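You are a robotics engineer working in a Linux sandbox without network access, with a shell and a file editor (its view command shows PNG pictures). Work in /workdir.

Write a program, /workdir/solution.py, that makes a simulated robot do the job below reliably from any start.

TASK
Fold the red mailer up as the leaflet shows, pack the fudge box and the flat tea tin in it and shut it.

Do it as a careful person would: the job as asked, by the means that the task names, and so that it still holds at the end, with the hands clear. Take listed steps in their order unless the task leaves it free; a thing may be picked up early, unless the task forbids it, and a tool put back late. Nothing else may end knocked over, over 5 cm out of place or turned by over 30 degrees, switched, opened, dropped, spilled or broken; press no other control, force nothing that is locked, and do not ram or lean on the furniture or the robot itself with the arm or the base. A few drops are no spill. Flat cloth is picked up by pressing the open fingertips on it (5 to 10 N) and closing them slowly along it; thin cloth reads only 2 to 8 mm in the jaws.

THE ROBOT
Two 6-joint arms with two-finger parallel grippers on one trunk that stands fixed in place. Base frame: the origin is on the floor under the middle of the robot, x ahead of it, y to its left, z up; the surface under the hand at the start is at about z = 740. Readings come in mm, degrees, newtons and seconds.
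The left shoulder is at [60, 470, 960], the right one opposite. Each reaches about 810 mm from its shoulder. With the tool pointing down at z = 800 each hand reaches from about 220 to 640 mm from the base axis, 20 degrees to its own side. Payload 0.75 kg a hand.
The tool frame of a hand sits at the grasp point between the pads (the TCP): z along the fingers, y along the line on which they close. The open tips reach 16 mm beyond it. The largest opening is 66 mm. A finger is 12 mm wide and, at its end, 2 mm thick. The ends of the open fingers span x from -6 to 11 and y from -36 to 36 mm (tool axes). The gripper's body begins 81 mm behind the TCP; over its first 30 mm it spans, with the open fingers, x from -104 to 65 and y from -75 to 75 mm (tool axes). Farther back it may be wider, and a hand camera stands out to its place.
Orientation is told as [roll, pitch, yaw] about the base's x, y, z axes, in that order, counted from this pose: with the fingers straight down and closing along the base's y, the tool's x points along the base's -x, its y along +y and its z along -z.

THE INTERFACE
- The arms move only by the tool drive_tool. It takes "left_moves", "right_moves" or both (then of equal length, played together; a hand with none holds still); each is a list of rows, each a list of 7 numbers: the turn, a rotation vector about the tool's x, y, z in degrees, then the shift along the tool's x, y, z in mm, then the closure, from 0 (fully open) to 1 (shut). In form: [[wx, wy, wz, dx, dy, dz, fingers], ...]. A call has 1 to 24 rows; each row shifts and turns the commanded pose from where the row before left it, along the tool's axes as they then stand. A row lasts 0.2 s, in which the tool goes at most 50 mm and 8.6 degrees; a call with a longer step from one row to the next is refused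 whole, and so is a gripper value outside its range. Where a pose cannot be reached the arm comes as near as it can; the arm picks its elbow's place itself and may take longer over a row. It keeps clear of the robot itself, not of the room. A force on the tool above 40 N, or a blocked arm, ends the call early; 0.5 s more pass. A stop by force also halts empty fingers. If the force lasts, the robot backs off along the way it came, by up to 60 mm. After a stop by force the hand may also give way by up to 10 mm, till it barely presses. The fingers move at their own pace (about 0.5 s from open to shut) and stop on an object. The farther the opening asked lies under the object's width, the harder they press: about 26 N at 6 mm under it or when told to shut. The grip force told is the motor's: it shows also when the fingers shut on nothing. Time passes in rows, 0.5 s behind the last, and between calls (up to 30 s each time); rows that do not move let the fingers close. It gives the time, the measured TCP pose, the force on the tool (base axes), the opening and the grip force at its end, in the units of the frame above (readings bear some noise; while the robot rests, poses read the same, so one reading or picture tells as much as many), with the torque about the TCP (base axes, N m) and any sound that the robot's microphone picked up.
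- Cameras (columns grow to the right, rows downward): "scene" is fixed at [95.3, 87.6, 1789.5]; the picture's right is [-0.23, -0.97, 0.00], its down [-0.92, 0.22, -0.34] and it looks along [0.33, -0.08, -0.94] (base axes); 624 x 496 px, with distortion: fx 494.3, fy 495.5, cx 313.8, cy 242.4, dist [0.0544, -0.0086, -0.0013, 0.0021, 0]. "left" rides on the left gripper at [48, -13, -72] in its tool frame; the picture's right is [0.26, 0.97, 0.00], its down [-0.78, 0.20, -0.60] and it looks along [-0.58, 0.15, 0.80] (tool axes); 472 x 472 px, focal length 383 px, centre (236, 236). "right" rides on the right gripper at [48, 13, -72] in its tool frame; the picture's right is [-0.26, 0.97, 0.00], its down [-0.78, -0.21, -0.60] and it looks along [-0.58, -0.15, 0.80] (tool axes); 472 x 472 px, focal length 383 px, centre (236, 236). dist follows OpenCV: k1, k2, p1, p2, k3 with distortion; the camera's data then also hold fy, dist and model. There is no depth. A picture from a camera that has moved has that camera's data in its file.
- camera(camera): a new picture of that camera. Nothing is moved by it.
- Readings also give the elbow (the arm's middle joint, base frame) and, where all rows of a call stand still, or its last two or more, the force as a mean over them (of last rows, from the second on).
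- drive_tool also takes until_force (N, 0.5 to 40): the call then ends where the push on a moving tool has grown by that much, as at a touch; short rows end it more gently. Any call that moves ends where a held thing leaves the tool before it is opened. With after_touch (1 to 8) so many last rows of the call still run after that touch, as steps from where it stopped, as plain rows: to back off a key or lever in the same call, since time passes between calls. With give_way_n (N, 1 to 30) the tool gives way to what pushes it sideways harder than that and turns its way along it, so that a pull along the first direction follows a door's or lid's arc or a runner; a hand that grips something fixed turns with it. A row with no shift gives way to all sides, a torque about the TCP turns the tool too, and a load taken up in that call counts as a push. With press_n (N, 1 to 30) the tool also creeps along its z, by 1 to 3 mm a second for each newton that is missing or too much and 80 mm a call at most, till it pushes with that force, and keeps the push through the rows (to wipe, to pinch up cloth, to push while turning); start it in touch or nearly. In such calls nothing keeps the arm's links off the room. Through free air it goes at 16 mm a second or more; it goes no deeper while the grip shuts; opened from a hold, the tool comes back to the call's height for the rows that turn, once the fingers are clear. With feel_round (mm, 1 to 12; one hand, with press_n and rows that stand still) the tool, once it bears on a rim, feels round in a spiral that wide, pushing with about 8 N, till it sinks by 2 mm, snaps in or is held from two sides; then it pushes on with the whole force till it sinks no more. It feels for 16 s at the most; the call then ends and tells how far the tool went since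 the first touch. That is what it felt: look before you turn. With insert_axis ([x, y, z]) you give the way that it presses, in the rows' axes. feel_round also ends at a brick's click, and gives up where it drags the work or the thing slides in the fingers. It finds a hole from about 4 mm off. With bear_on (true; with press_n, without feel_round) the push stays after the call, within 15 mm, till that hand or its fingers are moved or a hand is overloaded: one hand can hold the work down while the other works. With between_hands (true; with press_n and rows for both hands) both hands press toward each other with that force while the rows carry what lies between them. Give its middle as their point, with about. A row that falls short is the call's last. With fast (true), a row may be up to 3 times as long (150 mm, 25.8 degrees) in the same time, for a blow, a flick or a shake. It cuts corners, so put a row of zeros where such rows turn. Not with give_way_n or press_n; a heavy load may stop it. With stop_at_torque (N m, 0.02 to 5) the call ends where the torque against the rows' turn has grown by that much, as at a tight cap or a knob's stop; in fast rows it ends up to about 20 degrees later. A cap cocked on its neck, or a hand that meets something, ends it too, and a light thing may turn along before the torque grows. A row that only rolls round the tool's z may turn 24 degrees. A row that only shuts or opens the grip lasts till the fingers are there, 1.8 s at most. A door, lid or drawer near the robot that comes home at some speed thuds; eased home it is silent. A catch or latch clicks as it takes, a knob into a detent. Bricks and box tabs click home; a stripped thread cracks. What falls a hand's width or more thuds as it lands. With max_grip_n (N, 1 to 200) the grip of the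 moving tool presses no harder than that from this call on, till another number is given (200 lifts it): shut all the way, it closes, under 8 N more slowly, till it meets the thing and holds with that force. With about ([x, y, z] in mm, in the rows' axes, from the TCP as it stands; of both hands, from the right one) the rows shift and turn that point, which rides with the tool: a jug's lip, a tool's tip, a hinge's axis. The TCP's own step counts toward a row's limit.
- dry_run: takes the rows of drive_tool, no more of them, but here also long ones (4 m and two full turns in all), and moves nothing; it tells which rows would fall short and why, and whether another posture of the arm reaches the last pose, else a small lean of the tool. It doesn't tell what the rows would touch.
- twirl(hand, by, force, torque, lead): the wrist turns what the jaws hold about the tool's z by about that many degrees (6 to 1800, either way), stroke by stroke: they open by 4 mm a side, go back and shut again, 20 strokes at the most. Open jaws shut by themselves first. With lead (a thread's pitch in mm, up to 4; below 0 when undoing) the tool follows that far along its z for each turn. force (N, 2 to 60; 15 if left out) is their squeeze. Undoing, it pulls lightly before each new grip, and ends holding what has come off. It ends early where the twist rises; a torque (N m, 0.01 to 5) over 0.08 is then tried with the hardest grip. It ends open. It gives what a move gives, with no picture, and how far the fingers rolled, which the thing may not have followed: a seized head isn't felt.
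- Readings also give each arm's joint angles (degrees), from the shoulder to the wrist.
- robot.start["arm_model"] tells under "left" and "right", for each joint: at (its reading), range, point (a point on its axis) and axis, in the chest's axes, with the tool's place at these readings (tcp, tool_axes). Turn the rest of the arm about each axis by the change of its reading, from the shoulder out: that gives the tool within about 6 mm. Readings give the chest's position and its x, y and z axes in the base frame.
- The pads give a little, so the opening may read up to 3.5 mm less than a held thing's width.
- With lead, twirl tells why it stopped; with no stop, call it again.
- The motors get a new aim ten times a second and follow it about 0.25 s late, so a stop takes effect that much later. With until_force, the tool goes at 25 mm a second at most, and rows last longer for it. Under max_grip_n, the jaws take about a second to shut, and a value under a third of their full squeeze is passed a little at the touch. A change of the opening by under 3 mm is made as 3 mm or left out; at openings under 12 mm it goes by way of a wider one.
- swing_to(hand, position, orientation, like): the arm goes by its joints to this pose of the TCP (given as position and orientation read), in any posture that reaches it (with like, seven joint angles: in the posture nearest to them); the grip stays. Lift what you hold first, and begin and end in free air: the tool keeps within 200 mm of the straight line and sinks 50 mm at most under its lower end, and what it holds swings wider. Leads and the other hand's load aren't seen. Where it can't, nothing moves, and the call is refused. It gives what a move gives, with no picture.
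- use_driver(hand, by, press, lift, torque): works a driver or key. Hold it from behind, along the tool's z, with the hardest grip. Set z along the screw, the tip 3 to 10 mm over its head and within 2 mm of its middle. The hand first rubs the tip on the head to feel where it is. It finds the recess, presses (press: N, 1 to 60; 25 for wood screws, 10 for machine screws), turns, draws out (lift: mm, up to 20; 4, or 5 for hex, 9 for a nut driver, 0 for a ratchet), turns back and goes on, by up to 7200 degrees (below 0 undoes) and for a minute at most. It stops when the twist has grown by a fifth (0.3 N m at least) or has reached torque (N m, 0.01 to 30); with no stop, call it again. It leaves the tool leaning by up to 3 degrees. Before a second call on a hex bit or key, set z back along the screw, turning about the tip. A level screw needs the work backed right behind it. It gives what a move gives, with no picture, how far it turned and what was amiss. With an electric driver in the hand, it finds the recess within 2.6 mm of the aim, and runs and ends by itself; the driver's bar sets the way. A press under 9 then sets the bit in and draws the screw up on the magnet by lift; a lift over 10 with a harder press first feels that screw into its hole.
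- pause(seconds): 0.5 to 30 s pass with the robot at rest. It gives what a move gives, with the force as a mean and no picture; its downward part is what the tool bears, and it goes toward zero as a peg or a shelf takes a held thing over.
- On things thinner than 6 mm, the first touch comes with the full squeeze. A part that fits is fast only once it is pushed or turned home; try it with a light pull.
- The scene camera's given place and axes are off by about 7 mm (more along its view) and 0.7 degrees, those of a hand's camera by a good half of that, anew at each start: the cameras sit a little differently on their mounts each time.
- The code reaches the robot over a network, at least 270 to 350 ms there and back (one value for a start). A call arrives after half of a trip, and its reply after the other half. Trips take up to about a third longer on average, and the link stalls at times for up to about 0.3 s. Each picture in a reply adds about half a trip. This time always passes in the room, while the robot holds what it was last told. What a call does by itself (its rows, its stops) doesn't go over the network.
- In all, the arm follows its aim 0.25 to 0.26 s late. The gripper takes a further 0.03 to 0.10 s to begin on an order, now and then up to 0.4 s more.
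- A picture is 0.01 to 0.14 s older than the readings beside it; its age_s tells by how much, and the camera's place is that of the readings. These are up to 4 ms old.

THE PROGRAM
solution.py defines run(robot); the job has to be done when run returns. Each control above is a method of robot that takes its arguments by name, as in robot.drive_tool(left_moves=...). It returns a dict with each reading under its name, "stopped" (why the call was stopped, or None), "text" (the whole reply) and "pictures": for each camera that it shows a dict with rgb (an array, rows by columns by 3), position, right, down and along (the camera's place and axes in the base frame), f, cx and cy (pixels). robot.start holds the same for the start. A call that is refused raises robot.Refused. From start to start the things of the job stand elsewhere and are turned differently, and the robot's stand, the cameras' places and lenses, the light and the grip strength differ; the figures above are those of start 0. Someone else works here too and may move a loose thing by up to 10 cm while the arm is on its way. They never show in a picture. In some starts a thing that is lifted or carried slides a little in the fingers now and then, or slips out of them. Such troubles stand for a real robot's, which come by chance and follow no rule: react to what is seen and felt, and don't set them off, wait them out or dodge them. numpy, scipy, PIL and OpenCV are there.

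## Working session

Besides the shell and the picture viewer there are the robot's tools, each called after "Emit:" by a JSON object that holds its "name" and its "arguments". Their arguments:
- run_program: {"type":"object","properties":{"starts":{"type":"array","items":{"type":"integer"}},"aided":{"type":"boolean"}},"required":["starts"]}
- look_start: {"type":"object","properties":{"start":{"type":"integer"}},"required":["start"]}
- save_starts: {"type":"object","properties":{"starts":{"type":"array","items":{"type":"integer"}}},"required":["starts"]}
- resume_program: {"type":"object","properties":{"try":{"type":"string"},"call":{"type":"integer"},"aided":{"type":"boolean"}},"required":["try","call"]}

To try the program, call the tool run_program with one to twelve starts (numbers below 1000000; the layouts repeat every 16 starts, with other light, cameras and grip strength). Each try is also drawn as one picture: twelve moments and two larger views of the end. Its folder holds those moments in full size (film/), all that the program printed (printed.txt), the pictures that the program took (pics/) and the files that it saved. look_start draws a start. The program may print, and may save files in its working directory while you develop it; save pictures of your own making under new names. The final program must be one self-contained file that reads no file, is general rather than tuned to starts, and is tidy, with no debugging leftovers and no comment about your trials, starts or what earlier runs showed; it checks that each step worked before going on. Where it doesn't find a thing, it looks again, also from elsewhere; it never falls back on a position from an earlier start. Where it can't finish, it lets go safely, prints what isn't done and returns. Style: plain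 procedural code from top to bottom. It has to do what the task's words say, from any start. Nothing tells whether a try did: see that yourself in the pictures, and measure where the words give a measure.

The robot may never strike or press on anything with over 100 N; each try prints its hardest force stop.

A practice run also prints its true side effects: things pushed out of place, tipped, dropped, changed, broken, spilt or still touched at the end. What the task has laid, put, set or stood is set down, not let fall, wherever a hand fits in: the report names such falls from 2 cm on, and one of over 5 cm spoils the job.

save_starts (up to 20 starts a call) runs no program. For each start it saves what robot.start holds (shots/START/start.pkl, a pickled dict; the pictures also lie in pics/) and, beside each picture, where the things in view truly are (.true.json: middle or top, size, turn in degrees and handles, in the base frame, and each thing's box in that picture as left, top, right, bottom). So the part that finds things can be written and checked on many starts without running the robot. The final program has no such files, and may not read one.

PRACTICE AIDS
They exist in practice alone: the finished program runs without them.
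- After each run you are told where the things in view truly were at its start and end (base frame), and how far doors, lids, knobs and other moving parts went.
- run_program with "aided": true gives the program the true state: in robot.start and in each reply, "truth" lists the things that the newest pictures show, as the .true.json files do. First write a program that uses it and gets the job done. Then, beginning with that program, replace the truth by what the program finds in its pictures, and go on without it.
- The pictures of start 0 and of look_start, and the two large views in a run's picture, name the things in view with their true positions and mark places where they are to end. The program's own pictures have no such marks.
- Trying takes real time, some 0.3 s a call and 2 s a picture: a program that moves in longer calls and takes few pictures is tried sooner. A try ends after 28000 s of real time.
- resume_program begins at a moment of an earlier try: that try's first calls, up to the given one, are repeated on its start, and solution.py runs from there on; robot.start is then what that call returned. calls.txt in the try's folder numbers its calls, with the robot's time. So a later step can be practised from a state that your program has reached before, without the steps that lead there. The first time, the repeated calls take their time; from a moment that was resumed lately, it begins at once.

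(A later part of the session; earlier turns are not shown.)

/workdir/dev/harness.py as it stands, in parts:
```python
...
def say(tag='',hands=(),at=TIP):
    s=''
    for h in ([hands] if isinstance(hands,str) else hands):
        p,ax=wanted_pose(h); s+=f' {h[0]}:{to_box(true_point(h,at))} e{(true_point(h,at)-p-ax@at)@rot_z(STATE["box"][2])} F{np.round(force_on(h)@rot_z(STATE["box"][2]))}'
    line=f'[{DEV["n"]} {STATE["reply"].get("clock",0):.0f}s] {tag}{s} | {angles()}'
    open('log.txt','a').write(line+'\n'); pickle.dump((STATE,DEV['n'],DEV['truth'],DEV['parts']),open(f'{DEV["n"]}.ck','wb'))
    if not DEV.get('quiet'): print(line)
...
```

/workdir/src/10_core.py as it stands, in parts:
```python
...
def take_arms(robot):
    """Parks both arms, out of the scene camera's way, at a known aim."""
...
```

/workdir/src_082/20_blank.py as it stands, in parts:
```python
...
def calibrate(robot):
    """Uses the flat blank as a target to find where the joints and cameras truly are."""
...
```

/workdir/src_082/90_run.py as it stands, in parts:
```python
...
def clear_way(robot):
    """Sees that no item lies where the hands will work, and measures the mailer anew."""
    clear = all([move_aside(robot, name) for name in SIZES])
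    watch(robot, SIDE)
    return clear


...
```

```bash
cd /workdir && cat dev/full.py; echo ------; cat dev/harness.py; echo -----; cat dev/e.py; echo ----; cat src/20_blank.py; sed -n 1,200p src/30_model.py
```

```text
def main(robot):
    DEV['quiet']=1
    _run(robot)
------


import pickle, os, traceback
np.set_printoptions(linewidth=220, suppress=True, precision=1)
DEV = dict(n=0, truth=None, log=[], parts={})
SHORT = {'front wall':'F','back wall':'B','lid':'LID','tuck flap':'TUCK'}
for _s in ('left','right'):
    for _a,_b in (('front ear','fe'),('back ear','be'),('outer wall','out'),('wall top','top'),('inner wall','in'),('lid wing','wing')): SHORT[_s+' '+_a]=_s[0].upper()+_b
def note_(*a):
    line=' '.join(map(str,a)); open('log.txt','a').write(line+'\n')
    if not DEV.get('quiet'): print(line)
class Spy:
    def __init__(s, r): s.r=r; s.start=r.start; s.Refused=r.Refused; DEV['truth']=r.start.get('truth')
    def __getattr__(s, name):
        def call(**k):
            r=getattr(s.r,name)(**k); DEV['n']+=1
            if r.get('truth') is not None: DEV['truth']=r['truth']; angles()
            if r.get('stopped'): note_('   !!',DEV['n'],r['stopped'][:150])
            odd={a:b for a,b in r.items() if not a.startswith(('left','right','chest')) and a not in('stopped','text','clock','truth','pictures','taken')}
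            odd.pop('stops so far',0); odd={a:b for a,b in odd.items() if not a.startswith('stopped')}
            if odd: note_('   ##',DEV['n'],odd)
            return r
        return call
def angles():
    t=DEV['truth'] or []; o={SHORT[a['name'][11:]]:a['now'] for a in t if 'now' in a}
    for side,S in (('left','L'),('right','R')):
        w=[a for a in t if a['name'][11:]==side+' inner wall']
        if w and S+'top' not in o and S+'out' in o and w[0].get('handles'):
            w=w[0]; d=np.array(w['handles'][0])-w['pivot']; out=np.cross(UP,w['axis']); tot=np.degrees(np.arctan2(d[2],d@out))%360
            o[S+'top']=wrap(tot-o[S+'out']-o[S+'in'])
    DEV['parts'].update(o)
    m=[(a['centre'],a['yaw'],a['tilt']) for a in t if a['name']=='red mailer']
    return ' '.join(f'{k}={v:.0f}' for k,v in sorted(o.items()) if abs(v)>=2 and not (k[1:] in ('in','out','top','be','fe') and DEV.get('terse') and abs(v-90)<7))+(' box %.0f %.0f %.0f yaw %.0f tilt %.0f'%(*m[0][0],m[0][1],m[0][2]) if m else '')
def say(tag='',hands=(),at=TIP):
    s=''
    for h in ([hands] if isinstance(hands,str) else hands):
        p,ax=wanted_pose(h); s+=f' {h[0]}:{to_box(true_point(h,at))} e{(true_point(h,at)-p-ax@at)@rot_z(STATE["box"][2])} F{np.round(force_on(h)@rot_z(STATE["box"][2]))}'
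    line=f'[{DEV["n"]} {STATE["reply"].get("clock",0):.0f}s] {tag}{s} | {angles()}'
    open('log.txt','a').write(line+'\n'); pickle.dump((STATE,DEV['n'],DEV['truth'],DEV['parts']),open(f'{DEV["n"]}.ck','wb'))
    if not DEV.get('quiet'): print(line)
def snap(robot,cam,name):
    p=look(robot,cam); cv2.imwrite(f'{name}.png',p['rgb'][...,::-1]); pickle.dump((p,DEV['truth'],{k:v for k,v in STATE.items()}),open(name+'.pic','wb')); return p
def checkpoint(name):
    print('CHECKPOINT',name,'call',DEV['n'],'clock',STATE['reply'].get('clock')); pickle.dump((STATE,DEV['n'],DEV['truth'],DEV['parts']),open(name+'.ck','wb'))
def restore(path):
    s,DEV['n'],DEV['truth'],*p=pickle.load(open('/workdir/runs/'+path+'.ck','rb')); STATE.update(s); DEV['parts'].update(*p); STATE['folds']=defaultdict(float,STATE.get('folds',{}))
_run=run
def run(robot):
    try: main(Spy(robot))
    except Failed as e: print('FAILED',e)
    except Exception: print(traceback.format_exc()[-900:])
def bx(v): return rot_z(STATE['box'][2])@np.array(v,float)
def stn(p,ax,**k):
    if 'push' in k: k['push']=bx(k['push'])
    return station(to_room(p),ax,**k)
def goto(robot,h,p,ax,gap=0.0,at=TIP):
    swing_joints(robot,{h:[inverse(h,to_room(p)-ax@at,ax,STATE[h]['want'])]},gap=gap)
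def hyst(robot,h):
    q0=STATE[h]['want'].copy(); out=[]
    for w in [1,.6,.2,-.2,-.5,-.8,-1.1,-1.4,-1.8,-1.2,-.6,0,.5,.8,1.1,1.4,1.8,-1,1,-1]:
        STATE[h]['way']=np.full(6,float(w)); send(robot,{h:[(*aim_for(h),1.0)]*2}); print(w,np.round((true_joints(h)-q0)/FRICTION,1))
    STATE[h]['way']=-np.ones(6)
PIV={'front wall':(0,-51.5),'back wall':(0,51.5),'left outer wall':(-88,0),'right outer wall':(88,0)}
def tbox():
    t=DEV['truth'] or []; m=[a for a in t if a['name']=='red mailer']
    if not m: return None
    A=[(0,0)];B=[m[0]['centre'][:2]]
    for a in t:
        if a['name'][11:] in PIV: A.append(PIV[a['name'][11:]]); B.append(a['pivot'][:2])
    A=np.array(A,float);B=np.array(B,float)
    return fit(lambda b:(A@rot_z(b[2])[:2,:2].T+b[:2]-B).ravel(),[*m[0]['centre'][:2],m[0]['yaw']],[5,5,.5],[1],3)
def track():
    b=tbox()
    if b is None: return
    if 'gauge' not in STATE: STATE['gauge']=STATE['box']-b
    STATE['box']=b+STATE['gauge']
LONG={'F':'front','B':'back','LID':'lid','TUCK':'tuck'}
for _s in ('left','right'):
    for _a,_b in (('front ear','fe'),('back ear','be'),('outer','out'),('top','top'),('inner','in'),('wing','wing')): LONG[_s[0].upper()+_b]=_s+' '+_a
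def seen(robot,**k):
    """truth stands in for vision; k = expected (for dry runs)"""
    angles(); track(); STATE['folds'].update({LONG[a]:b for a,b in DEV['parts'].items()})

def tpos(h,at=TIP):
    b=tbox()
    return to_box(true_point(h,at),b+STATE['gauge']) if b is not None else None
def stepwise(robot,routes,tag='',**k):
    for i in range(max(map(len,routes.values()))):
        move(robot,{h:[r[i]] for h,r in routes.items()},rest=0,**k)
        s=''
        for h in SIDE:
            at=routes[h][i]['at'] if h in routes else TIP; p,ax=wanted_pose(h)
            s+=f' {h[0]}:{tpos(h,at)} e{(true_point(h,at)-p-ax@at)@rot_z(STATE["box"][2])} F{np.round(force_on(h)@rot_z(STATE["box"][2]))}'
        print(f'{tag}{i}{s} | {angles()}')

def true_item(name):
    t=[a for a in DEV['truth'] if a['name'].startswith(name)]
    if t: DEV['item'+name]=(t[0]['centre'],t[0]['yaw'],t[0]['tilt'])
    c,yaw,tilt=DEV['item'+name]; b=STATE['box']-STATE['gauge']
    return np.r_[to_room(to_box(c,b))[:2],yaw+STATE['gauge'][2]]
def items_said():
    b=STATE['box']-STATE['gauge']
    note_('   items',[(a['name'][:5],to_box(a['centre'],b).round(),round(wrap(a['yaw']-b[2],180)),a['tilt']) for a in DEV['truth'] if a['name'][0]=='f'])



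DEBUG={}
def say_fit(**k): DEBUG.update(k)
def say_plain(*a): note_('   ..',*a)
_look,_measure,_match_item=look,measure,match_item
def look(robot,c):
    p=_look(robot,c); p['truth']=DEV['truth']; return p
def keep(pics,tag,extra=None,**more):
    """pictures with the truth that goes with them"""
    import copy
    tr={}; DEV['fresh']={}
    for p in pics:
        DEV['truth']=p.get('truth'); old=dict(DEV['parts']); DEV['parts'].clear(); angles(); DEV['fresh'].update(DEV['parts']); DEV['parts'].update({**old,**DEV['fresh']})
        for a in DEV['truth'] or []: tr[a['name']]=a
    DEV['truth']=list(tr.values()); angles()
    pickle.dump(dict(pics=[dict({k:v for k,v in p.items() if k not in ('red','arm','card','truth')},rgb=cv2.imencode('.png',p['rgb'])[1]) for p in pics],truth=DEV['truth'],parts=dict(DEV['parts']),fresh=DEV['fresh'],tbox=tbox(),state=copy.deepcopy(STATE),tag=tag,extra=extra,**more),open(f'v{DEV["n"]:03d}.set','wb'))
def measure(pics,box,folds,names):
    keep(pics,'survey',names); b,f,a=_measure(pics,box,folds,names); t=tbox(); s=f'   ~~ {DEV["n"]} agree {a:.2f} box {b} '
    if t is not None:
        STATE.setdefault('gauge',b-t); s+=f'err {wrap(b-t-STATE["gauge"])} '
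    s+=' '.join(f'{k}={f[LONG[k]]:.0f}'+(f'({DEV["fresh"][k]:.0f})' if k in DEV['fresh'] else '') for k in LONG if (LONG[k] in names and len(names)<9) or (abs(f[LONG[k]]-DEV['fresh'][k])>5 if k in DEV['fresh'] else abs(f[LONG[k]]-folds.get(LONG[k],0))>6))
    note_(s); return b,f,a
def match_item(p,name,middle,reach,top,*more):
    keep([p],'item',name,args=(middle,reach,top,*more)); sc,x=_match_item(p,name,middle,reach,top,*more)
    t=[a for a in DEV['truth'] if a['name']==name]
    note_(f'   ** {DEV["n"]} {name[:5]} {p["name"]} top {top} {sc:.2f} {x}',*([t[0]['centre'],t[0]['yaw']] if t else [])); return sc,x
def auto_restore(robot,paths):
    def d(path):
        r=pickle.load(open('/workdir/runs/'+path+'.ck','rb'))[0]['reply']
        return sum(np.abs(np.array(r[h+'_position'])-robot.start[h+'_position']).sum() for h in SIDE)
    path=min(paths,key=d); print('restoring',path,round(d(path),1)); restore(path); return path
-----
def main(robot):
    path=auto_restore(robot,['078_start68/389','078_start74/417','078_start72/370']); hand='left'; holder='right'; names=side_parts(hand)
    DEV['terse']=1
    check_hold(robot,holder); c=STATE['clicks']
    pinch_side(robot,hand); press_top(robot,hand); say(f'clicks {STATE["clicks"]-c}')
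----


# ---------------------------------------------------------------- pictures

def camera_axes(picture):
    u, _, v = np.linalg.svd(np.column_stack([picture["right"], picture["down"], picture["along"]]))
    return u @ v


def look(robot, name):
    """A new picture, with the camera's place and axes as calibrated."""
    picture = dict(robot.camera(camera=name)["pictures"][name], name=name)
    if name == "scene":
        picture["place"], picture["axes"] = STATE.get("scene", (picture["position"], camera_axes(picture)))
    else:
        p, axes = true_pose(name)
        picture.update(place=p + axes @ STATE[name]["lens"], axes=axes @ STATE[name]["view"], joints=read_joints(name))
    return picture


def search(robot, what, find):
    """Looks for a thing with each camera in turn, with the arms out of the way and then from farther in."""
    for posture in (PARKED, PARKED, WATCHING):
        for hand in SIDE:
            if np.abs(STATE[hand]["want"] - posture).max() > 15:
                travel_to(robot, hand, posture, 66.0)
        for camera in ("scene", *SIDE):
            found = find(look(robot, camera))
            if found is not None:
                return found
    raise Failed(f"the {what} is not to be seen")


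def project(picture, points):
    d = (np.asarray(points, float) - picture["place"]) @ picture["axes"]
    depth = np.maximum(d[..., 2], 1.0)
    x, y = d[..., 0] / depth, d[..., 1] / depth
    if "dist" in picture:
        k1, k2, p1, p2, k3 = picture["dist"]
        r = x * x + y * y
        gain = 1 + r * (k1 + r * (k2 + r * k3))
        x, y = x * gain + 2 * p1 * x * y + p2 * (r + 2 * x * x), y * gain + p1 * (r + 2 * y * y) + 2 * p2 * x * y
    return np.stack([picture["cx"] + picture["f"] * x, picture["cy"] + picture.get("fy", picture["f"]) * y], -1)


def sight_lines(picture, pixels):
    """Directions to pixels, in the camera's own axes."""
    if not len(pixels):
        return np.zeros((0, 3))
    matrix = np.array([[picture["f"], 0, picture["cx"]], [0, picture.get("fy", picture["f"]), picture["cy"]], [0, 0, 1]])
    xy = cv2.undistortPoints(np.array(pixels, float).reshape(-1, 1, 2), matrix, np.array(picture.get("dist", np.zeros(5))))
    return np.c_[xy[:, 0], np.ones(len(xy))]


def on_level(place, axes, lines, height):
    """Where lines of sight meet a level plane, and how far away that is."""
    w = lines @ axes.T
    reach = (height - place[2]) / np.minimum(w[:, 2], -0.05)
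    return place + reach[:, None] * w, reach


def sample(image, pixels):
    return map_coordinates(image, [pixels[..., 1], pixels[..., 0]], order=1, mode="nearest")


def redness(rgb):
    """How red each pixel is, whatever the light, and how bright."""
    a = gaussian_filter(rgb.astype(np.float32), (0.7, 0.7, 0))
    return (a[..., 0] - a[..., 1]) / (a.sum(-1) + 30), a.mean(-1)


def mask_edge(mask, shortest, step):
    """Pixels on the border of a mask, with their outward normals."""
    contours, _ = cv2.findContours(mask, cv2.RETR_LIST, cv2.CHAIN_APPROX_NONE)
    points = np.vstack([c[:, 0] for c in contours if len(c) > shortest] + [np.zeros((0, 2))])[::step]
    points = points[np.all((points > 6) & (points < np.array(mask.shape[::-1]) - 7), axis=1)]
    down, right = np.gradient(gaussian_filter(mask.astype(np.float32), 2))
    normals = -np.c_[sample(right, points), sample(down, points)]
    return points, normals / (np.linalg.norm(normals, axis=1)[:, None] + 1e-9)


def sharpen(image, points, normals):
    """Moves edge pixels to where the image falls most steeply along their normals."""
    t = np.arange(-3, 3.01, 0.25)
    fall = np.maximum(-np.diff(sample(image, points[:, None] + t[:, None] * normals[:, None]), axis=1), 0) ** 2
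    return points + normals * ((fall * (t[1:] - 0.125)).sum(1) / (fall.sum(1) + 1e-9))[:, None]


def red_edge(picture, step=3):
    """Lines of sight to where red card borders on the table."""
    rgb = picture["rgb"]
    red, bright = redness(rgb)
    mask = cv2.morphologyEx((red > 0.2).astype(np.uint8), cv2.MORPH_OPEN, np.ones((3, 3)))
    points, normals = mask_edge(mask, 25, step)
    outside = points + (4 if picture["name"] == "scene" else 8) * normals
    good = (sample(bright, outside) > 0.75 * sample(bright, points - 4 * normals)) & (sample(red, outside) < 0.17)
    excess = gaussian_filter(rgb[..., 0].astype(np.float32) - rgb[..., 1], 0.7)
    return sight_lines(picture, sharpen(excess, points[good], normals[good]))


# ---------------------------------------------------------------- the flat blank
# The mailer's own frame has its origin under the middle of the base, x along
# the base's long side and y towards the lid.

CARD = 3.0
HALF_OUTLINE = np.array(
    [(10 * sin(a), -109.8 + 10 * cos(a)) for a in range(0, 91, 18)]
    + [(85, -109.8), (85, -107.5), (108, -105.9), (131.8, -91.8), (131.8, -56), (129, -54.5), (86, -54.5), (86, -53),
       (146.5, -53), (146.5, -48.5), (153, -48.5), (208.7, -45.6), (208.7, 45.6), (153, 48.5), (146.5, 48.5),
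       (146.5, 53), (86, 53), (86, 54.5), (129, 54.5), (131.8, 56), (131.8, 91.8), (108, 105.9), (85, 107.5),
       (85, 109.8), (77.3, 109.8), (77.3, 112), (90, 115.3), (100.8, 122.3), (112.6, 134.4), (125.6, 153.8),
       (125.6, 185.3), (77.3, 202.3), (77.3, 209), (72.2, 209)]
    + [(51.2 + 21 * cos(a), 240 + 21 * sin(a)) for a in range(0, 91, 18)])
OUTLINE = np.vstack([HALF_OUTLINE, HALF_OUTLINE[::-1] * [-1, 1]])


def distance_map():
    """Signed distance from the blank's outline, in quarter millimetre cells."""
    inside = np.zeros((480 * 4, 560 * 4), np.uint8)
    slots = [np.array([(79, -11), (83.8, -11), (83.8, 11), (79, 11)]) * [s, 1] for s in (1, -1)]
    for polygon, value in ((OUTLINE, 1), (slots[0], 0), (slots[1], 0)):
        cv2.fillPoly(inside, [np.round((polygon + [280, 170]) * 64).astype(np.int32)], value, shift=4)
    return (cv2.distanceTransform(1 - inside, cv2.DIST_L2, 0) - cv2.distanceTransform(inside, cv2.DIST_L2, 0)) / 4


OUTLINE_DISTANCE = distance_map()


def to_room(points, box=None):
    x, y, yaw = STATE["box"] if box is None else box
    return np.asarray(points, float) @ rot_z(yaw).T + [x, y, TABLE]


def to_box(points, box=None):
    x, y, yaw = STATE["box"] if box is None else box
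    return (np.asarray(points, float) - [x, y, TABLE]) @ rot_z(yaw)


def outline_misfit(box, place, axes, lines):
    """How far edge points lie off the flat blank's outline, in about pixels."""
    points, reach = on_level(place, axes, lines, TABLE + CARD)
    return sample(OUTLINE_DISTANCE, (to_box(points, box)[:, :2] + [280, 170]) * 4) * 380 / reach


def table_view(picture, height, cell):
    """The picture laid onto a level plane, with the places of its cells; rows run along y, columns along x."""
    x, y = np.meshgrid(np.arange(-150, 950, cell), np.arange(-700, 700, cell))
    pixels = project(picture, np.stack([x, y, np.full(x.shape, height)], -1)).astype(np.float32)
    return cv2.remap(np.ascontiguousarray(picture["rgb"]), pixels[..., 0], pixels[..., 1], cv2.INTER_LINEAR), x, y


def find_blank(picture):
    """Place and turn of the flat blank in a picture, or None."""
    view, x, y = table_view(picture, TABLE + CARD, 4.0)
    red, _ = redness(view)
    wood = (view[..., 0].astype(float) > 1.25 * view[..., 2] + 8) & (red < 0.17)
    evidence = ((red > 0.2) * 1.0 - wood).astype(np.float32)
    best = (0.0, None)
    for yaw in range(-180, 180, 4):
        shape = np.zeros((141, 141), np.float32)
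        cv2.fillPoly(shape, [np.round((OUTLINE @ rot_z(yaw)[:2, :2].T / 4 + 70) * 16).astype(np.int32)], 1, shift=4)
        _, score, _, (column, row) = cv2.minMaxLoc(cv2.matchTemplate(evidence, shape, cv2.TM_CCORR))
        if score / shape.sum() > best[0]:
            best = score / shape.sum(), np.array([x[0, column + 70], y[row + 70, 0], yaw], float)
    if best[0] < 0.45:
        return None
    lines = red_edge(picture, 1)
    return fit(lambda box: outline_misfit(box, picture["place"], picture["axes"], lines), best[1], [20, 20, 10], [2, 0.4])


# ---------------------------------------------------------------- calibration

HAND_CORNERS = np.array([[3, 36, 16], [3, -36, 16], [0, 75, -81], [0, -75, -81], [0, 59, -50], [0, -59, -50],
                         [-104, 25, -85], [-104, -25, -85], [65, 0, -85]])


def own_fingers(pictures):
    """Pixels on the border of the hand's own open fingers, which stay put in all of its pictures, and their area."""
    image = gaussian_filter(np.percentile([p["rgb"][..., 0] for p in pictures], 80, axis=0).astype(np.float32), 0.7)
    mask = cv2.morphologyEx((image < 0.55 * np.median(image[60:300, 150:320])).astype(np.uint8), cv2.MORPH_OPEN,
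                            np.ones((3, 3)))
    points, normals = mask_edge(mask, 300, 3)
    near_tips = points[:, 1] < 330
    return sharpen(-image, points[near_tips], normals[near_tips]), cv2.dilate(mask, np.ones((5, 5))) > 0


def finger_misfit(picture, lens, view, pixels):
    misfit = np.full(len(pixels), 1e3)
    for s in (1, -1):
        corners = np.array([[26, 55.5 * s, -44], [8.1, 34.1 * s, 16], [8.1, 33.1 * s, 16], [-2.1, 33.1 * s, 16],
                            [-20, 38 * s, -44]])
        seen = project(dict(picture, place=lens, axes=view), corners)
        for a, b in zip(seen, seen[1:]):
            off = pixels - a - np.clip((pixels - a) @ (b - a) / ((b - a) @ (b - a)), 0, 1)[:, None] * (b - a)
            signed = np.linalg.norm(off, axis=1) * np.sign(s * (off @ [(b - a)[1], -(b - a)[0]]))
            misfit = np.where(np.abs(signed) < np.abs(misfit), signed, misfit)
    return misfit


def in_free_air(hand, line, floor):
    """Whether a hand stays above `floor`, off the robot's platform and short of the leaflet along a joint path."""
    for q in line:
        p, axes = forward(hand, q)
        corners = p + HAND_CORNERS @ axes.T
        if corners[:, 2].min() < floor or corners[:, 0].max() > 570 or np.any((corners[:, 0] < 215) & (corners[:, 2] < 870)):
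            return False
    return True


def calibration_postures(hand, count):
    """Postures, as unlike each other as can be, from which a hand's camera sees much of the blank."""
    dice, postures = np.random.default_rng(0), []
    for _ in range(4000):
        target = to_room([dice.uniform(-90, 90), dice.uniform(-30, 130), 0])
        out, lean = unit((target - shoulder(hand)) * [1, 1, 0]), dice.uniform(0, 55)
        axes = frame(rot_z(dice.uniform(-70, 70)) @ out * sin(lean) - cos(lean) * UP, rot_z(dice.uniform(-100, 100)) @ -out)
        gaze = axes @ STATE[hand]["view"] @ unit([0, -0.2, 1])
        q = inverse(hand, target - gaze * dice.uniform(250, 380) - axes @ STATE[hand]["lens"], axes)
        if gaze[2] < -0.78 and within_limits(q, 8) and q[4] > 15 and abs(q[3]) < 80 and q[2] > 40 and in_free_air(hand, [q], 820):
            postures.append(q)
    chosen, scale = postures[:1], np.array([10, 12, 15, 25, 15, 60])
    while len(chosen) < count:
        chosen.append(max(postures, key=lambda q: min(np.linalg.norm((q - c) / scale) for c in chosen)))
    order = [STATE[hand]["want"]]
    while chosen:
        chosen.sort(key=lambda q: -np.abs(q - order[-1]).max())
        q = chosen.pop()
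        if in_free_air(hand, joint_line(hand, order[-1], q), 790):
            order.append(q)
    return order[1:]


def fit_calibration(scene, views, box):
    """Joint offsets, camera mounts and the blank's place that make all pictures agree; and the misfit left."""
    edges = {hand: [red_edge(p, 8) for p in views[hand]] for hand in SIDE}
    fingers = {hand: own_fingers(views[hand]) for hand in SIDE}
    scene_lines = red_edge(scene, 2)
    scene_lines = scene_lines[np.abs(outline_misfit(box, scene["place"], scene["axes"], scene_lines)) < 3]
    spread = np.r_[np.tile([0.7, 0.4, 0.4, 3, 2, 3, 6, 6, 6, 0.4, 0.4, 0.4], 2), 7, 7, 12, 0.8, 0.8, 0.8, 50, 50, 10]

    def unpack(x):
        arms = {hand: dict(offset=v[:6], lens=STATE[hand]["lens"] + v[6:9], view=turn(v[9:]) @ STATE[hand]["view"],
                           fingers=fingers[hand][1]) for hand, v in zip(SIDE, x[:24].reshape(2, 12))}
        return arms, (scene["place"] + x[24:27], turn(x[27:30]) @ scene["axes"]), box + x[30:]

    def misfits(x):
        arms, camera, blank = unpack(x)
        parts = [2 * outline_misfit(blank, *camera, scene_lines)]
        for hand, arm in arms.items():
            parts.append(finger_misfit(views[hand][0], arm["lens"], arm["view"], fingers[hand][0]))
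            for picture, lines in zip(views[hand], edges[hand]):
                p, axes = forward(hand, picture["joints"] + arm["offset"])
                parts.append(outline_misfit(blank, p + axes @ arm["lens"], axes @ arm["view"], lines))
        return parts

    x = fit(lambda x: np.concatenate(misfits(x)), np.zeros(len(spread)), spread, [15, 6, 2, 0.7], 6)
    return unpack(x), [np.median(np.abs(part)) for part in misfits(x) if len(part) > 15]


def calibrate(robot):
    """Uses the flat blank as a target to find where the joints and cameras truly are."""
    for _ in range(4):
        STATE["box"] = search(robot, "flat mailer", find_blank)
        scene, views = look(robot, "scene"), {hand: [] for hand in SIDE}
        for hand in SIDE:
            for q in calibration_postures(hand, 7):
                swing_joints(robot, {hand: [q]}, gap=66.0)
                views[hand].append(look(robot, hand))
            swing_joints(robot, {hand: [PARKED]})
        box = search(robot, "flat mailer", find_blank)
        say_plain("blank", STATE["box"], box)
        if np.abs(wrap(STATE["box"] - box)).max() < 1.5:
            (arms, camera, box), misfit = fit_calibration(scene, views, box)
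            say_plain("misfit", np.round(misfit, 2))
            if np.percentile(misfit, 80) < 1.3:
                STATE.update(scene=camera, box=box)
                for hand in SIDE:
                    STATE[hand].update(arms[hand], want=STATE[hand]["want"] + arms[hand]["offset"])
                return
    raise Failed("the hands' pictures of the flat mailer do not agree with each other")


# ---------------------------------------------------------------- the mailer's panels

END = {"left": -1, "right": 1}  # the end of the base, along its x, that each hand works on


def mirrored(half):
    return half + [(-x, y) for x, y in half[::-1]]


def panel_table():
    """For each panel: the panel that it hangs on, the way out from that, the crease's place and the outline."""
    ear = [(85, 54.5), (129, 54.5), (131.8, 56), (131.8, 91.8), (108, 105.9), (85, 107.5)]
    wing = [(77.3, 112), (90, 115.3), (100.8, 122.3), (112.6, 134.4), (125.6, 153.8), (125.6, 185.3), (77.3, 202.3)]
    tuck = [(72.2, 209)] + [(51.2 + 21 * cos(a), 240 + 21 * sin(a)) for a in (0, 30, 60, 90)]
    table = {"base": (None, (0, 0), 0, mirrored([(88, -51.5), (88, 51.5)])),
             "front": ("base", (0, -1), 51.5, mirrored([(85, -51.5), (85, -109.8)])),
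             "back": ("base", (0, 1), 51.5, mirrored([(85, 51.5), (85, 110)])),
             "lid": ("back", (0, 1), 110, mirrored([(77.3, 110), (77.3, 209)])),
             "tuck": ("lid", (0, 1), 209, mirrored(tuck))}
    for side, s in END.items():
        for name, parent, outline in (
                ("front ear", "front", [(x, -y) for x, y in ear]), ("back ear", "back", ear), ("wing", "lid", wing),
                ("outer", "base", [(88, -53), (146.5, -53), (146.5, 53), (88, 53)]),
                ("top", side + " outer", [(146.5, -48.5), (153, -48.5), (153, 48.5), (146.5, 48.5)]),
                ("inner", side + " top", [(153, -48.5), (208.7, -45.6), (208.7, 45.6), (153, 48.5)])):
            table[f"{side} {name}"] = parent, (s, 0), outline[0][0], [(s * x, y) for x, y in outline]
    return {name: (parent, np.array([*out, 0.0]), crease, np.array([(x, y, CARD / 2) for x, y in outline]))
            for name, (parent, out, crease, outline) in table.items()}


PANELS = panel_table()


def panel_poses(folds):
    """Axes and origin that take each panel from the flat blank to where the folds put it."""
    poses = {"base": (np.eye(3), np.zeros(3))}
    for name, (parent, out, crease, _) in list(PANELS.items())[1:]:
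        angle, pivot = folds.get(name, 0.0), out * crease + UP * CARD / 2
        bend = rot_x(out[1] * angle) if out[1] else rot_y(-out[0] * angle)
        axes, origin = poses[parent]
        poses[name] = axes @ bend, origin + axes @ (pivot - bend @ pivot)
    return poses
```

```bash
cd /workdir && cat src/10_core.py
```

```text
import re
from collections import defaultdict

import cv2
import numpy as np
from scipy.ndimage import gaussian_filter, map_coordinates
from scipy.optimize import minimize
from scipy.spatial.transform import Rotation

# Lengths are in mm, angles in degrees, forces in N.

SIDE = {"left": 1, "right": -1}
OTHER = {"left": "right", "right": "left"}
TABLE = 740.0
UP = np.array([0.0, 0.0, 1.0])
STATE = {"clicks": 0, "folds": defaultdict(float), "locked": set()}


class Failed(Exception):
    """A step did not work."""


# ---------------------------------------------------------------- geometry

def unit(v):
    v = np.array(v, float)
    return v / np.linalg.norm(v)


def turn(vector):
    return Rotation.from_rotvec(vector, degrees=True).as_matrix()


def turn_of(matrix):
    return Rotation.from_matrix(matrix).as_rotvec(degrees=True)


def rot_x(a):
    c, s = np.cos(np.radians(a)), np.sin(np.radians(a))
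    return np.array([[1, 0, 0], [0, c, -s], [0, s, c]])


def rot_y(a):
    c, s = np.cos(np.radians(a)), np.sin(np.radians(a))
    return np.array([[c, 0, s], [0, 1, 0], [-s, 0, c]])


def rot_z(a):
    c, s = np.cos(np.radians(a)), np.sin(np.radians(a))
    return np.array([[c, -s, 0], [s, c, 0], [0, 0, 1]])


def cos(a):
    return np.cos(np.radians(a))


def sin(a):
    return np.sin(np.radians(a))


def heading(v):
    return np.degrees(np.arctan2(v[1], v[0]))


def wrap(a, period=360):
    return (a + period / 2) % period - period / 2


def frame(z, x):
    """Tool axes with the fingers along z and the tool's x as near as can be to x."""
    z, x = unit(z), np.array(x, float)
    x = unit(x - z * (x @ z))
    return np.column_stack([x, np.cross(z, x), z])


def fit(misfit, start, spread, scales, rounds=4, guess=None):
    """Least squares that heeds outliers less and less; `spread` is how far each unknown may be from `start`."""
    start, spread = np.array(start, float), np.array(spread, float)
    x, nudges = ((start if guess is None else guess) - start) / spread, np.minimum(0.02, 0.05 / spread)
    for scale in np.repeat(scales, rounds):
        r = misfit(start + x * spread)
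        slopes = np.array([(misfit(start + (x + nudge) * spread) - r) / nudge.sum() for nudge in np.diag(nudges)]).T
        weighted = slopes.T / (1 + (r / scale) ** 2) / (2 * scale) ** 2
        x = x - np.linalg.solve(weighted @ slopes + np.eye(len(x)), weighted @ r + x)
    return start + x * spread


# ---------------------------------------------------------------- the arms

FLANGE = np.array([[0.0, 0, 1], [0, 1, 0], [-1, 0, 0]])
TOOL_DOWN = np.diag([-1.0, 1, -1])
LIMITS = np.array([[-175, 175], [-104, 70], [2, 178], [-175, 175], [-105, 126], [-175, 175.0]])
FRICTION = np.array([0.16, 1.15, 0.45, 0.14, 0.17, 0.22])  # degrees that a moving joint trails its aim
STIFFNESS = np.array([2.5, 3.2, 3.2, 1.4, 2.2, 0.4])  # N m per degree
PARKED = np.array([-10.0, -10, 80, 0, 100, 0])
ALOFT = np.array([22.0, -4, 106])
WATCHING = np.r_[ALOFT, 14, 72, -82]
TIP = np.array([3.0, 0, 16])


def shoulder(hand):
    return np.array([60.0, 470 * SIDE[hand], 960])


def chain(hand, q):
    """TCP, tool axes, and a point on and the axis of each joint."""
    s, base = SIDE[hand], shoulder(hand)
    a0 = rot_z(-s * q[0])
    a1 = a0 @ rot_y(q[1])
    a2 = a1 @ rot_y(q[2] - 90)
    a3 = a2 @ rot_x(-s * q[3])
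    a4 = a3 @ rot_y(q[4])
    a5 = a4 @ rot_x(-s * q[5])
    elbow = base + a1 @ [60, 0, 300]
    wrist = elbow + 300 * a2[:, 0]
    points = np.array([base, base, elbow, wrist, wrist, wrist])
    axes = np.array([-s * UP, a0[:, 1], a1[:, 1], -s * a2[:, 0], a3[:, 1], -s * a4[:, 0]])
    return wrist + 199.7 * a5[:, 0], a5 @ FLANGE, points, axes


def forward(hand, q):
    return chain(hand, q)[:2]


def inverse(hand, p, axes, near=(0, 0, 0, 0, 60, 0)):
    """Joint angles for a TCP pose, or None where it is out of reach."""
    s, flange = SIDE[hand], axes @ FLANGE.T
    w = p - 199.7 * flange[:, 0] - shoulder(hand)
    span, upper, crook = np.linalg.norm(w), np.hypot(60, 300), np.arctan2(60, 300)
    if not 100 < span < upper + 299.5:
        return None
    at_shoulder = np.arccos((upper ** 2 + span ** 2 - 300 ** 2) / (2 * upper * span))
    at_elbow = np.arccos((upper ** 2 + 300 ** 2 - span ** 2) / (2 * upper * 300))
    lift = np.degrees(np.arctan2(np.hypot(w[0], w[1]), w[2]) - at_shoulder - crook)
    bend = np.degrees(np.pi - at_elbow + crook)
    m = (rot_z(heading(w)) @ rot_y(lift + bend - 90)).T @ flange
    found = [np.array([-s * heading(w), lift, bend, -s * heading((-k * m[2, 0], k * m[1, 0])),
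                       k * np.degrees(np.arccos(np.clip(m[0, 0], -1, 1))), -s * heading((k * m[0, 2], k * m[0, 1]))])
             for k in (1, -1)]
    return min(found, key=lambda q: np.abs(q - near)[3:].sum())


def within_limits(q, margin=2):
    return q is not None and np.all(q > LIMITS[:, 0] + margin) and np.all(q < LIMITS[:, 1] - margin)


def joint_torques(hand, q, point, force):
    _, _, points, axes = chain(hand, q)
    return (np.cross((point - points) / 1000, force) * axes).sum(1)


def sag(hand, q):
    """How far the joints settle beyond their aim under the arm's weight."""
    p, axes, points, _ = chain(hand, q)
    masses = ((0.8, 0.4 * points[0] + 0.6 * points[2]), (0.7, (points[2] + points[3]) / 2), (0.9, p - 125 * axes[:, 2]))
    out = rot_z(-SIDE[hand] * q[0])[:, 0]
    torque = sum(0.00981 * mass * (centre - points[0]) @ out for mass, centre in masses)
    return np.array([0, 1.4 + 0.22 * (torque - 7.3), 0.1, 0, 0, 0])


def read_pose(hand):
    reply = STATE["reply"]
    axes = Rotation.from_euler("xyz", reply[hand + "_orientation"], degrees=True).as_matrix() @ TOOL_DOWN
    return np.array(reply[hand + "_position"], float), axes


def read_joints(hand):
    told = np.delete(np.array(STATE["reply"][hand + "_joint angles"], float), 2)
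    q = inverse(hand, *read_pose(hand), told)
    return told if q is None or np.abs(q - told).max() > 1 else (q + told) / 2


def true_joints(hand):
    return read_joints(hand) + STATE[hand]["offset"]


def true_pose(hand):
    """Where the TCP is, going by the readings and the calibration."""
    q = read_joints(hand)
    corrected, axes = forward(hand, q + STATE[hand]["offset"])
    return read_pose(hand)[0] + corrected - forward(hand, q)[0], axes


def true_point(hand, point=TIP):
    p, axes = true_pose(hand)
    return p + axes @ point


def wanted_pose(hand):
    return forward(hand, STATE[hand]["want"])


def opening(hand):
    return STATE["reply"][hand + "_grip_width"]


def lag(hand):
    """How far the fingertips are from where they are wanted."""
    p, axes = wanted_pose(hand)
    return true_point(hand) - p - axes @ TIP


def force_on(hand):
    reply = STATE["reply"]
    return np.array(reply.get(hand + "_mean force", reply[hand + "_wrist_force"]), float)


def start_from_here(hand):
    """After a stop the robot holds both arms where they are."""
    arm = STATE[hand]
    arm.update(want=true_joints(hand), way=np.zeros(6), push=np.zeros(3))
    arm["aim"] = aim_for(hand)


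def aim_for(hand):
    """The pose to command so that the soft joints come to the wanted angles and give the wanted push."""
    arm = STATE[hand]
    q = arm["want"]
    p, axes = forward(hand, q)
    load = joint_torques(hand, q, p + axes @ TIP, arm["push"]) / STIFFNESS
    aim = q - arm["offset"] - sag(hand, q) + FRICTION * arm["way"] + load
    return forward(hand, np.clip(aim, LIMITS[:, 0] + 1, LIMITS[:, 1] - 1))


def send(robot, aims, **options):
    """Plays lists of (position, axes, closure), one list for each hand; returns how many rows were left by a stop."""
    count = len(next(iter(aims.values())))
    for first in range(0, count, 24):
        moves = {}
        for hand, poses in aims.items():
            p, axes = STATE[hand]["aim"]
            moves[hand + "_moves"] = []
            for p1, axes1, closure in poses[first:first + 24]:
                row = [*turn_of(axes.T @ axes1), *axes.T @ (p1 - p), closure]
                moves[hand + "_moves"].append([float(v) for v in row])
                p, axes = p1, axes1
            STATE[hand]["aim"] = p, axes
        STATE["reply"] = robot.drive_tool(**moves, **options)
        STATE["clicks"] += "click" in str(STATE["reply"].get("heard"))
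        if STATE["reply"]["stopped"]:
            for hand in SIDE:
                start_from_here(hand)
            row = re.search(r"row (\d+)", STATE["reply"]["stopped"])
            return max(count - first - (int(row.group(1)) if row else 1) + 1, 1)
    return 0


def limit_grip(robot, hand, force=200):
    send(robot, {hand: [(*STATE[hand]["aim"], 1 - STATE[hand]["gap"] / 66)]}, max_grip_n=force)


def aim_rows(paths, rest):
    """The poses to command for joint paths, and for each the step of the paths that it belongs to."""
    aims, steps = {hand: [] for hand in paths}, []

    def add_row(step):
        new = {hand: aim_for(hand) for hand in paths}
        old = {hand: aims[hand][-1][:2] if aims[hand] else STATE[hand]["aim"] for hand in paths}
        turns = {hand: turn_of(old[hand][1].T @ new[hand][1]) for hand in paths}
        parts = int(max(max(np.linalg.norm(new[h][0] - old[h][0]) / 48, np.linalg.norm(turns[h]) / 8.4) for h in paths)) + 1
        steps.extend([step] * parts)
        for hand in paths:
            for k in np.arange(1, parts + 1) / parts:
                aims[hand].append((old[hand][0] + k * (new[hand][0] - old[hand][0]), old[hand][1] @ turn(k * turns[hand]),
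                                   float(np.clip(1 - STATE[hand]["gap"] / 66, 0, 1))))

    for i in range(max(len(path) for path in paths.values()) + rest):
        now = {hand: path[min(i, len(path) - 1)] for hand, path in paths.items()}
        reverses = False
        for hand, (q, _, _) in now.items():
            arm = STATE[hand]
            way = np.clip(arm["way"] + (q - arm["want"]) / 0.06, -1, 1)
            reverses |= np.any((np.abs(way - arm["way"]) * FRICTION > 0.8) & (np.abs(q - arm["want"]) > 0.15))
            arm["way"] = way
        if reverses:
            add_row(i)
        for hand, (q, gap, push) in now.items():
            STATE[hand].update(want=q, gap=gap, push=push)
        add_row(i)
    return aims, steps


def follow(robot, paths, rest=1, carrying=False):
    """Plays lists of (true joint angles, opening, push), one list for each hand.

    Card that slides between the fingers counts to the robot as lost: that ends the move only while `carrying`."""
    for _ in range(6):
        holding = {hand: [(STATE[hand]["want"], STATE[hand]["gap"], STATE[hand]["push"])] for hand in SIDE
                   if hand not in paths and STATE[hand]["push"].any()}
        aims, steps = aim_rows(paths, rest)
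        left = send(robot, aims)
        if not left:
            return
        if carrying or "held thing" not in STATE["reply"]["stopped"]:
            break
        paths = {hand: path[min(max(steps[-left] - 1, 0), len(path) - 1):] for hand, path in paths.items()}
        paths.update(holding)
        for hand, path in paths.items():
            STATE[hand]["gap"] = path[0][1]
    raise Failed(f"a move was stopped ({STATE['reply']['stopped']})")


def station(point, axes, at=TIP, gap=None, push=(0, 0, 0)):
    """A pose on the way: the tool's point `at` lies on `point`; the opening and push are those on arrival."""
    return dict(point=np.array(point, float), axes=axes, at=np.array(at, float), gap=gap, push=np.array(push, float))


def plan(routes, step=6.0, swing=6.0):
    """Joint paths through lists of stations; the hands pass their n-th stations together."""
    paths = {hand: [] for hand in routes}
    now = {hand: (STATE[hand]["want"], STATE[hand]["gap"], STATE[hand]["push"]) for hand in routes}
    for i in range(max(len(route) for route in routes.values())):
        legs, rows = {}, 1
        for hand, route in routes.items():
            goal = route[min(i, len(route) - 1)]
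            p, axes = forward(hand, now[hand][0])
            start, vector = p + axes @ goal["at"], turn_of(axes.T @ goal["axes"])
            gap = now[hand][1] if goal["gap"] is None else goal["gap"]
            legs[hand] = goal, start, axes, vector, gap
            rows = max(rows, np.linalg.norm(goal["point"] - start) / step, np.linalg.norm(vector) / swing,
                       abs(gap - now[hand][1]) / (4 * step), np.linalg.norm(goal["push"] - now[hand][2]) / 5)
        rows = int(np.ceil(rows - 0.01))
        for hand, (goal, start, axes, vector, gap) in legs.items():
            q, gap0, push0 = now[hand]
            for k in np.arange(1, rows + 1) / rows:
                turned = axes @ turn(k * vector)
                point = start + k * (goal["point"] - start)
                q = inverse(hand, point - turned @ goal["at"], turned, q)
                if not within_limits(q, -3):
                    raise Failed(f"the {hand} arm cannot reach {np.round(point)}")
                paths[hand].append((q, gap0 + k * (gap - gap0), push0 + k * (goal["push"] - push0)))
            now[hand] = paths[hand][-1]
    return paths


def move(robot, routes, step=6.0, swing=6.0, rest=1, carrying=False):
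    follow(robot, plan(routes, step, swing), rest, carrying)


def squeeze(robot, hand, gap):
    """Opens or shuts the jaws where they are, and gives the opening that they come to."""
    follow(robot, {hand: [(STATE[hand]["want"], gap, STATE[hand]["push"])]}, rest=3)
    return opening(hand)


def dwell(robot, seconds):
    """A crease that is held bent for a while springs back less."""
    STATE["reply"] = robot.pause(seconds=seconds)


def joint_line(hand, q0, q1, step=40.0):
    count = 1
    while True:
        line = [q0 + (q1 - q0) * k / count for k in range(count + 1)]
        poses = [forward(hand, q) for q in line]
        if all(np.linalg.norm(a[0] - b[0]) < step and np.linalg.norm(turn_of(a[1].T @ b[1])) < 7.5
               for a, b in zip(poses, poses[1:])):
            return line[1:]
        count += max(1, count // 4)


def swing_joints(robot, goals, gap=None, step=40.0, rest=2):
    """Takes hands through free air, by their joints, through lists of joint angles."""
    paths = {}
    for hand, postures in goals.items():
        line = [STATE[hand]["want"]]
        for q in postures:
            line += joint_line(hand, line[-1], q, step)
        line.insert(-1, 0.3 * line[-2] + 0.7 * line[-1])
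        paths[hand] = [(q, STATE[hand]["gap"] if gap is None else gap, np.zeros(3)) for q in line[1:]]
    follow(robot, paths, rest)


def swing_to(robot, hand, q):
    """Lets the robot itself bring a free hand to a posture; its aim is known afterwards."""
    before = dict(STATE[hand])
    STATE[hand].update(want=q, way=np.zeros(6), push=np.zeros(3))
    p, axes = aim_for(hand)
    angles = Rotation.from_matrix(axes @ TOOL_DOWN).as_euler("xyz", degrees=True)
    try:
        STATE["reply"] = robot.swing_to(hand=hand, position=p.tolist(), orientation=angles.tolist(),
                                        like=np.insert(q, 2, 0).tolist())
    except robot.Refused as refusal:
        STATE[hand] = before
        raise Failed(f"a swing was refused ({refusal})")
    STATE[hand]["aim"] = p, axes
    if STATE["reply"]["stopped"]:
        for hand in SIDE:
            start_from_here(hand)


def take_arms(robot):
    """Parks both arms, out of the scene camera's way, at a known aim."""
    STATE["reply"] = robot.start
    for hand in SIDE:
        p, axes = read_pose(hand)
        picture = robot.start["pictures"][hand]
        STATE[hand] = dict(offset=np.zeros(6), gap=66.0, lens=axes.T @ (picture["position"] - p),
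                           view=axes.T @ camera_axes(picture))
    for hand in SIDE:
        swing_to(robot, hand, PARKED)
```

```bash
cd /workdir && cat > dev/e.py <<'E'
def main(robot):
    take_arms(robot); calibrate(robot); say('calibrated')
    try: clear_way(robot)
    except Failed as e: print('failed',e)
    say('end')
E
dev/b.sh dev/e.py; cat src/40_acts.py | sed -n 1,140p
```

```text
built


# ---------------------------------------------------------------- working on the mailer

def along_box(v):
    return rot_z(STATE["box"][2]) @ np.array(v, float)


def tool(fingers, x):
    """Tool axes from directions in the mailer's frame."""
    return frame(along_box(fingers), along_box(x))


def own(hand, v):
    """A point or direction that is told for the right hand, mirrored for the left."""
    return np.array(v, float) * [END[hand], 1, 1]


def leaning(hand, tilt, toward, roll):
    """Axes of a tool whose top leans to the heading `toward` and whose x has the heading `roll`.

    Headings count from the hand's own end of the mailer (0) to the lid (90)."""
    if hand == "left":
        toward, roll = 180 - toward, 180 - roll
    return rot_z(STATE["box"][2] + toward) @ rot_y(tilt) @ rot_z(roll - toward - 180) @ TOOL_DOWN


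def spot(point, axes, at=TIP, gap=None, push=(0, 0, 0)):
    """A station in the mailer's frame."""
    return station(to_room(point), axes, at, gap, along_box(push))


def shifted(goal, by=(0, 0, 0), back=0.0, **changes):
    """A station without its push, moved in the mailer's frame and drawn back along the fingers."""
    return dict(goal, **{"point": goal["point"] + along_box(by) - back * goal["axes"][:, 2], "push": np.zeros(3), **changes})


def here(hand):
    return station(true_point(hand), wanted_pose(hand)[1])


def tip_place(hand, at=TIP):
    return to_box(true_point(hand, at))


def bent(name, angle):
    """The folds with one panel at an angle; an inner wall shares its angle with the narrow wall top."""
    if name.endswith("inner"):
        top = np.interp(angle, [0, 105], [0, 90])
        return {**STATE["folds"], name: angle - top, name.replace("inner", "top"): top}
    return {**STATE["folds"], name: angle}


def crease(name, folds):
    """A panel's crease at its middle, the way out along the panel, and the way that its inner face looks."""
    _, out, place, _ = PANELS[name]
    axes, origin = panel_poses(folds)[name]
    return origin + axes @ (out * place + UP * CARD / 2), axes @ out, axes @ UP


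def go_aloft(robot, hand):
    swing_joints(robot, {hand: [np.r_[ALOFT, STATE[hand]["want"][3:]]]}, rest=0)


def travel_to(robot, hand, q, gap=None):
    """Takes a free hand to a posture; the wrist turns high up at the side."""
    now = STATE[hand]["want"]
    postures = [np.r_[ALOFT, now[3:]], np.r_[ALOFT, q[3:]], q]
    if q[4] * now[4] < 0:
        middle = np.r_[ALOFT, (now[3:] + q[3:]) / 2]
        middle[4] = 25 * np.sign(now[4])
        swing_joints(robot, {hand: [postures.pop(0), middle]}, rest=0)
        swing_to(robot, hand, np.r_[middle[:4], 25 * np.sign(q[4]), middle[5]])
    swing_joints(robot, {hand: postures}, gap=gap)
    if np.linalg.norm(lag(hand)) > 12:
        say("resync", hand)
        swing_to(robot, hand, q)


def travel(robot, hand, goal, near=(0, 0, 0, 0, 60, 0)):
    """Takes a free hand to a station, in the posture nearest to `near`."""
    q = inverse(hand, goal["point"] - goal["axes"] @ goal["at"], goal["axes"], near)
    if not within_limits(q):
        raise Failed(f"the {hand} arm cannot reach {np.round(goal['point'])}")
    travel_to(robot, hand, q, goal["gap"])


def watch(robot, hands, *names):
    """Brings free hands to where they see the mailer from the side, and measures it; the named folds may be far off."""
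    for hand in hands:
        if np.abs(STATE[hand]["want"] - WATCHING).max() > 0.1:
            travel_to(robot, hand, WATCHING, 66.0)
    survey(robot, hands, names)


def lies_at(place, within):
    return np.all(np.abs((STATE["box"] - place) * [1, 1, 0] + wrap(STATE["box"][2] - place[2]) * UP) < within)


def check_hold(robot, holder, *names):
    """Looks whether the mailer is still where the holding hand went for it."""
    before = STATE["box"]
    watch(robot, [OTHER[holder]], *names)
    if not lies_at(before, [14, 14, 8]):
        raise Failed("the mailer has moved")


def check_grip(hand, what):
    if not 1.0 < opening(hand) < 5:
        raise Failed(f"the {hand} hand has missed the {what}")


def leading_corner(axes, way=-UP):
    """The corner of the shut fingertips that comes first when they move along `way` in the mailer's frame."""
    return TIP + [5, 1.5, 0] * np.clip(5 * along_box(way) @ axes, -1, 1)


def finger_tip(axes, side, gap):
    """The inner edge of the tip of that open finger which lies towards `side`."""
    return TIP + [0, np.sign(axes[:, 1] @ along_box(side)) * gap / 2, 0]


def hold_down(robot, hand, place, lean, push=(0, 0, -14), above=(0, 0, 90)):
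    axes = leaning(hand, *lean)
    goal = spot(own(hand, place), axes, leading_corner(axes), gap=0.0)
    travel(robot, hand, shifted(goal, own(hand, above)))
    move(robot, {hand: [shifted(goal, 12 * UP)]}, step=15, rest=0)
    move(robot, {hand: [goal, dict(goal, push=along_box(own(hand, push)))]}, step=4)
    return goal


def lift_off(robot, hands, by=70.0):
    goals = {hand: here(hand) for hand in hands}
    try:
        move(robot, {hand: [goal] for hand, goal in goals.items()}, rest=0)
    except Failed:
        print("Easing off was stopped; lifting from there.")
    move(robot, {hand: [shifted(goal, k * UP) for k in (8, by)] for hand, goal in goals.items()}, step=15)
```

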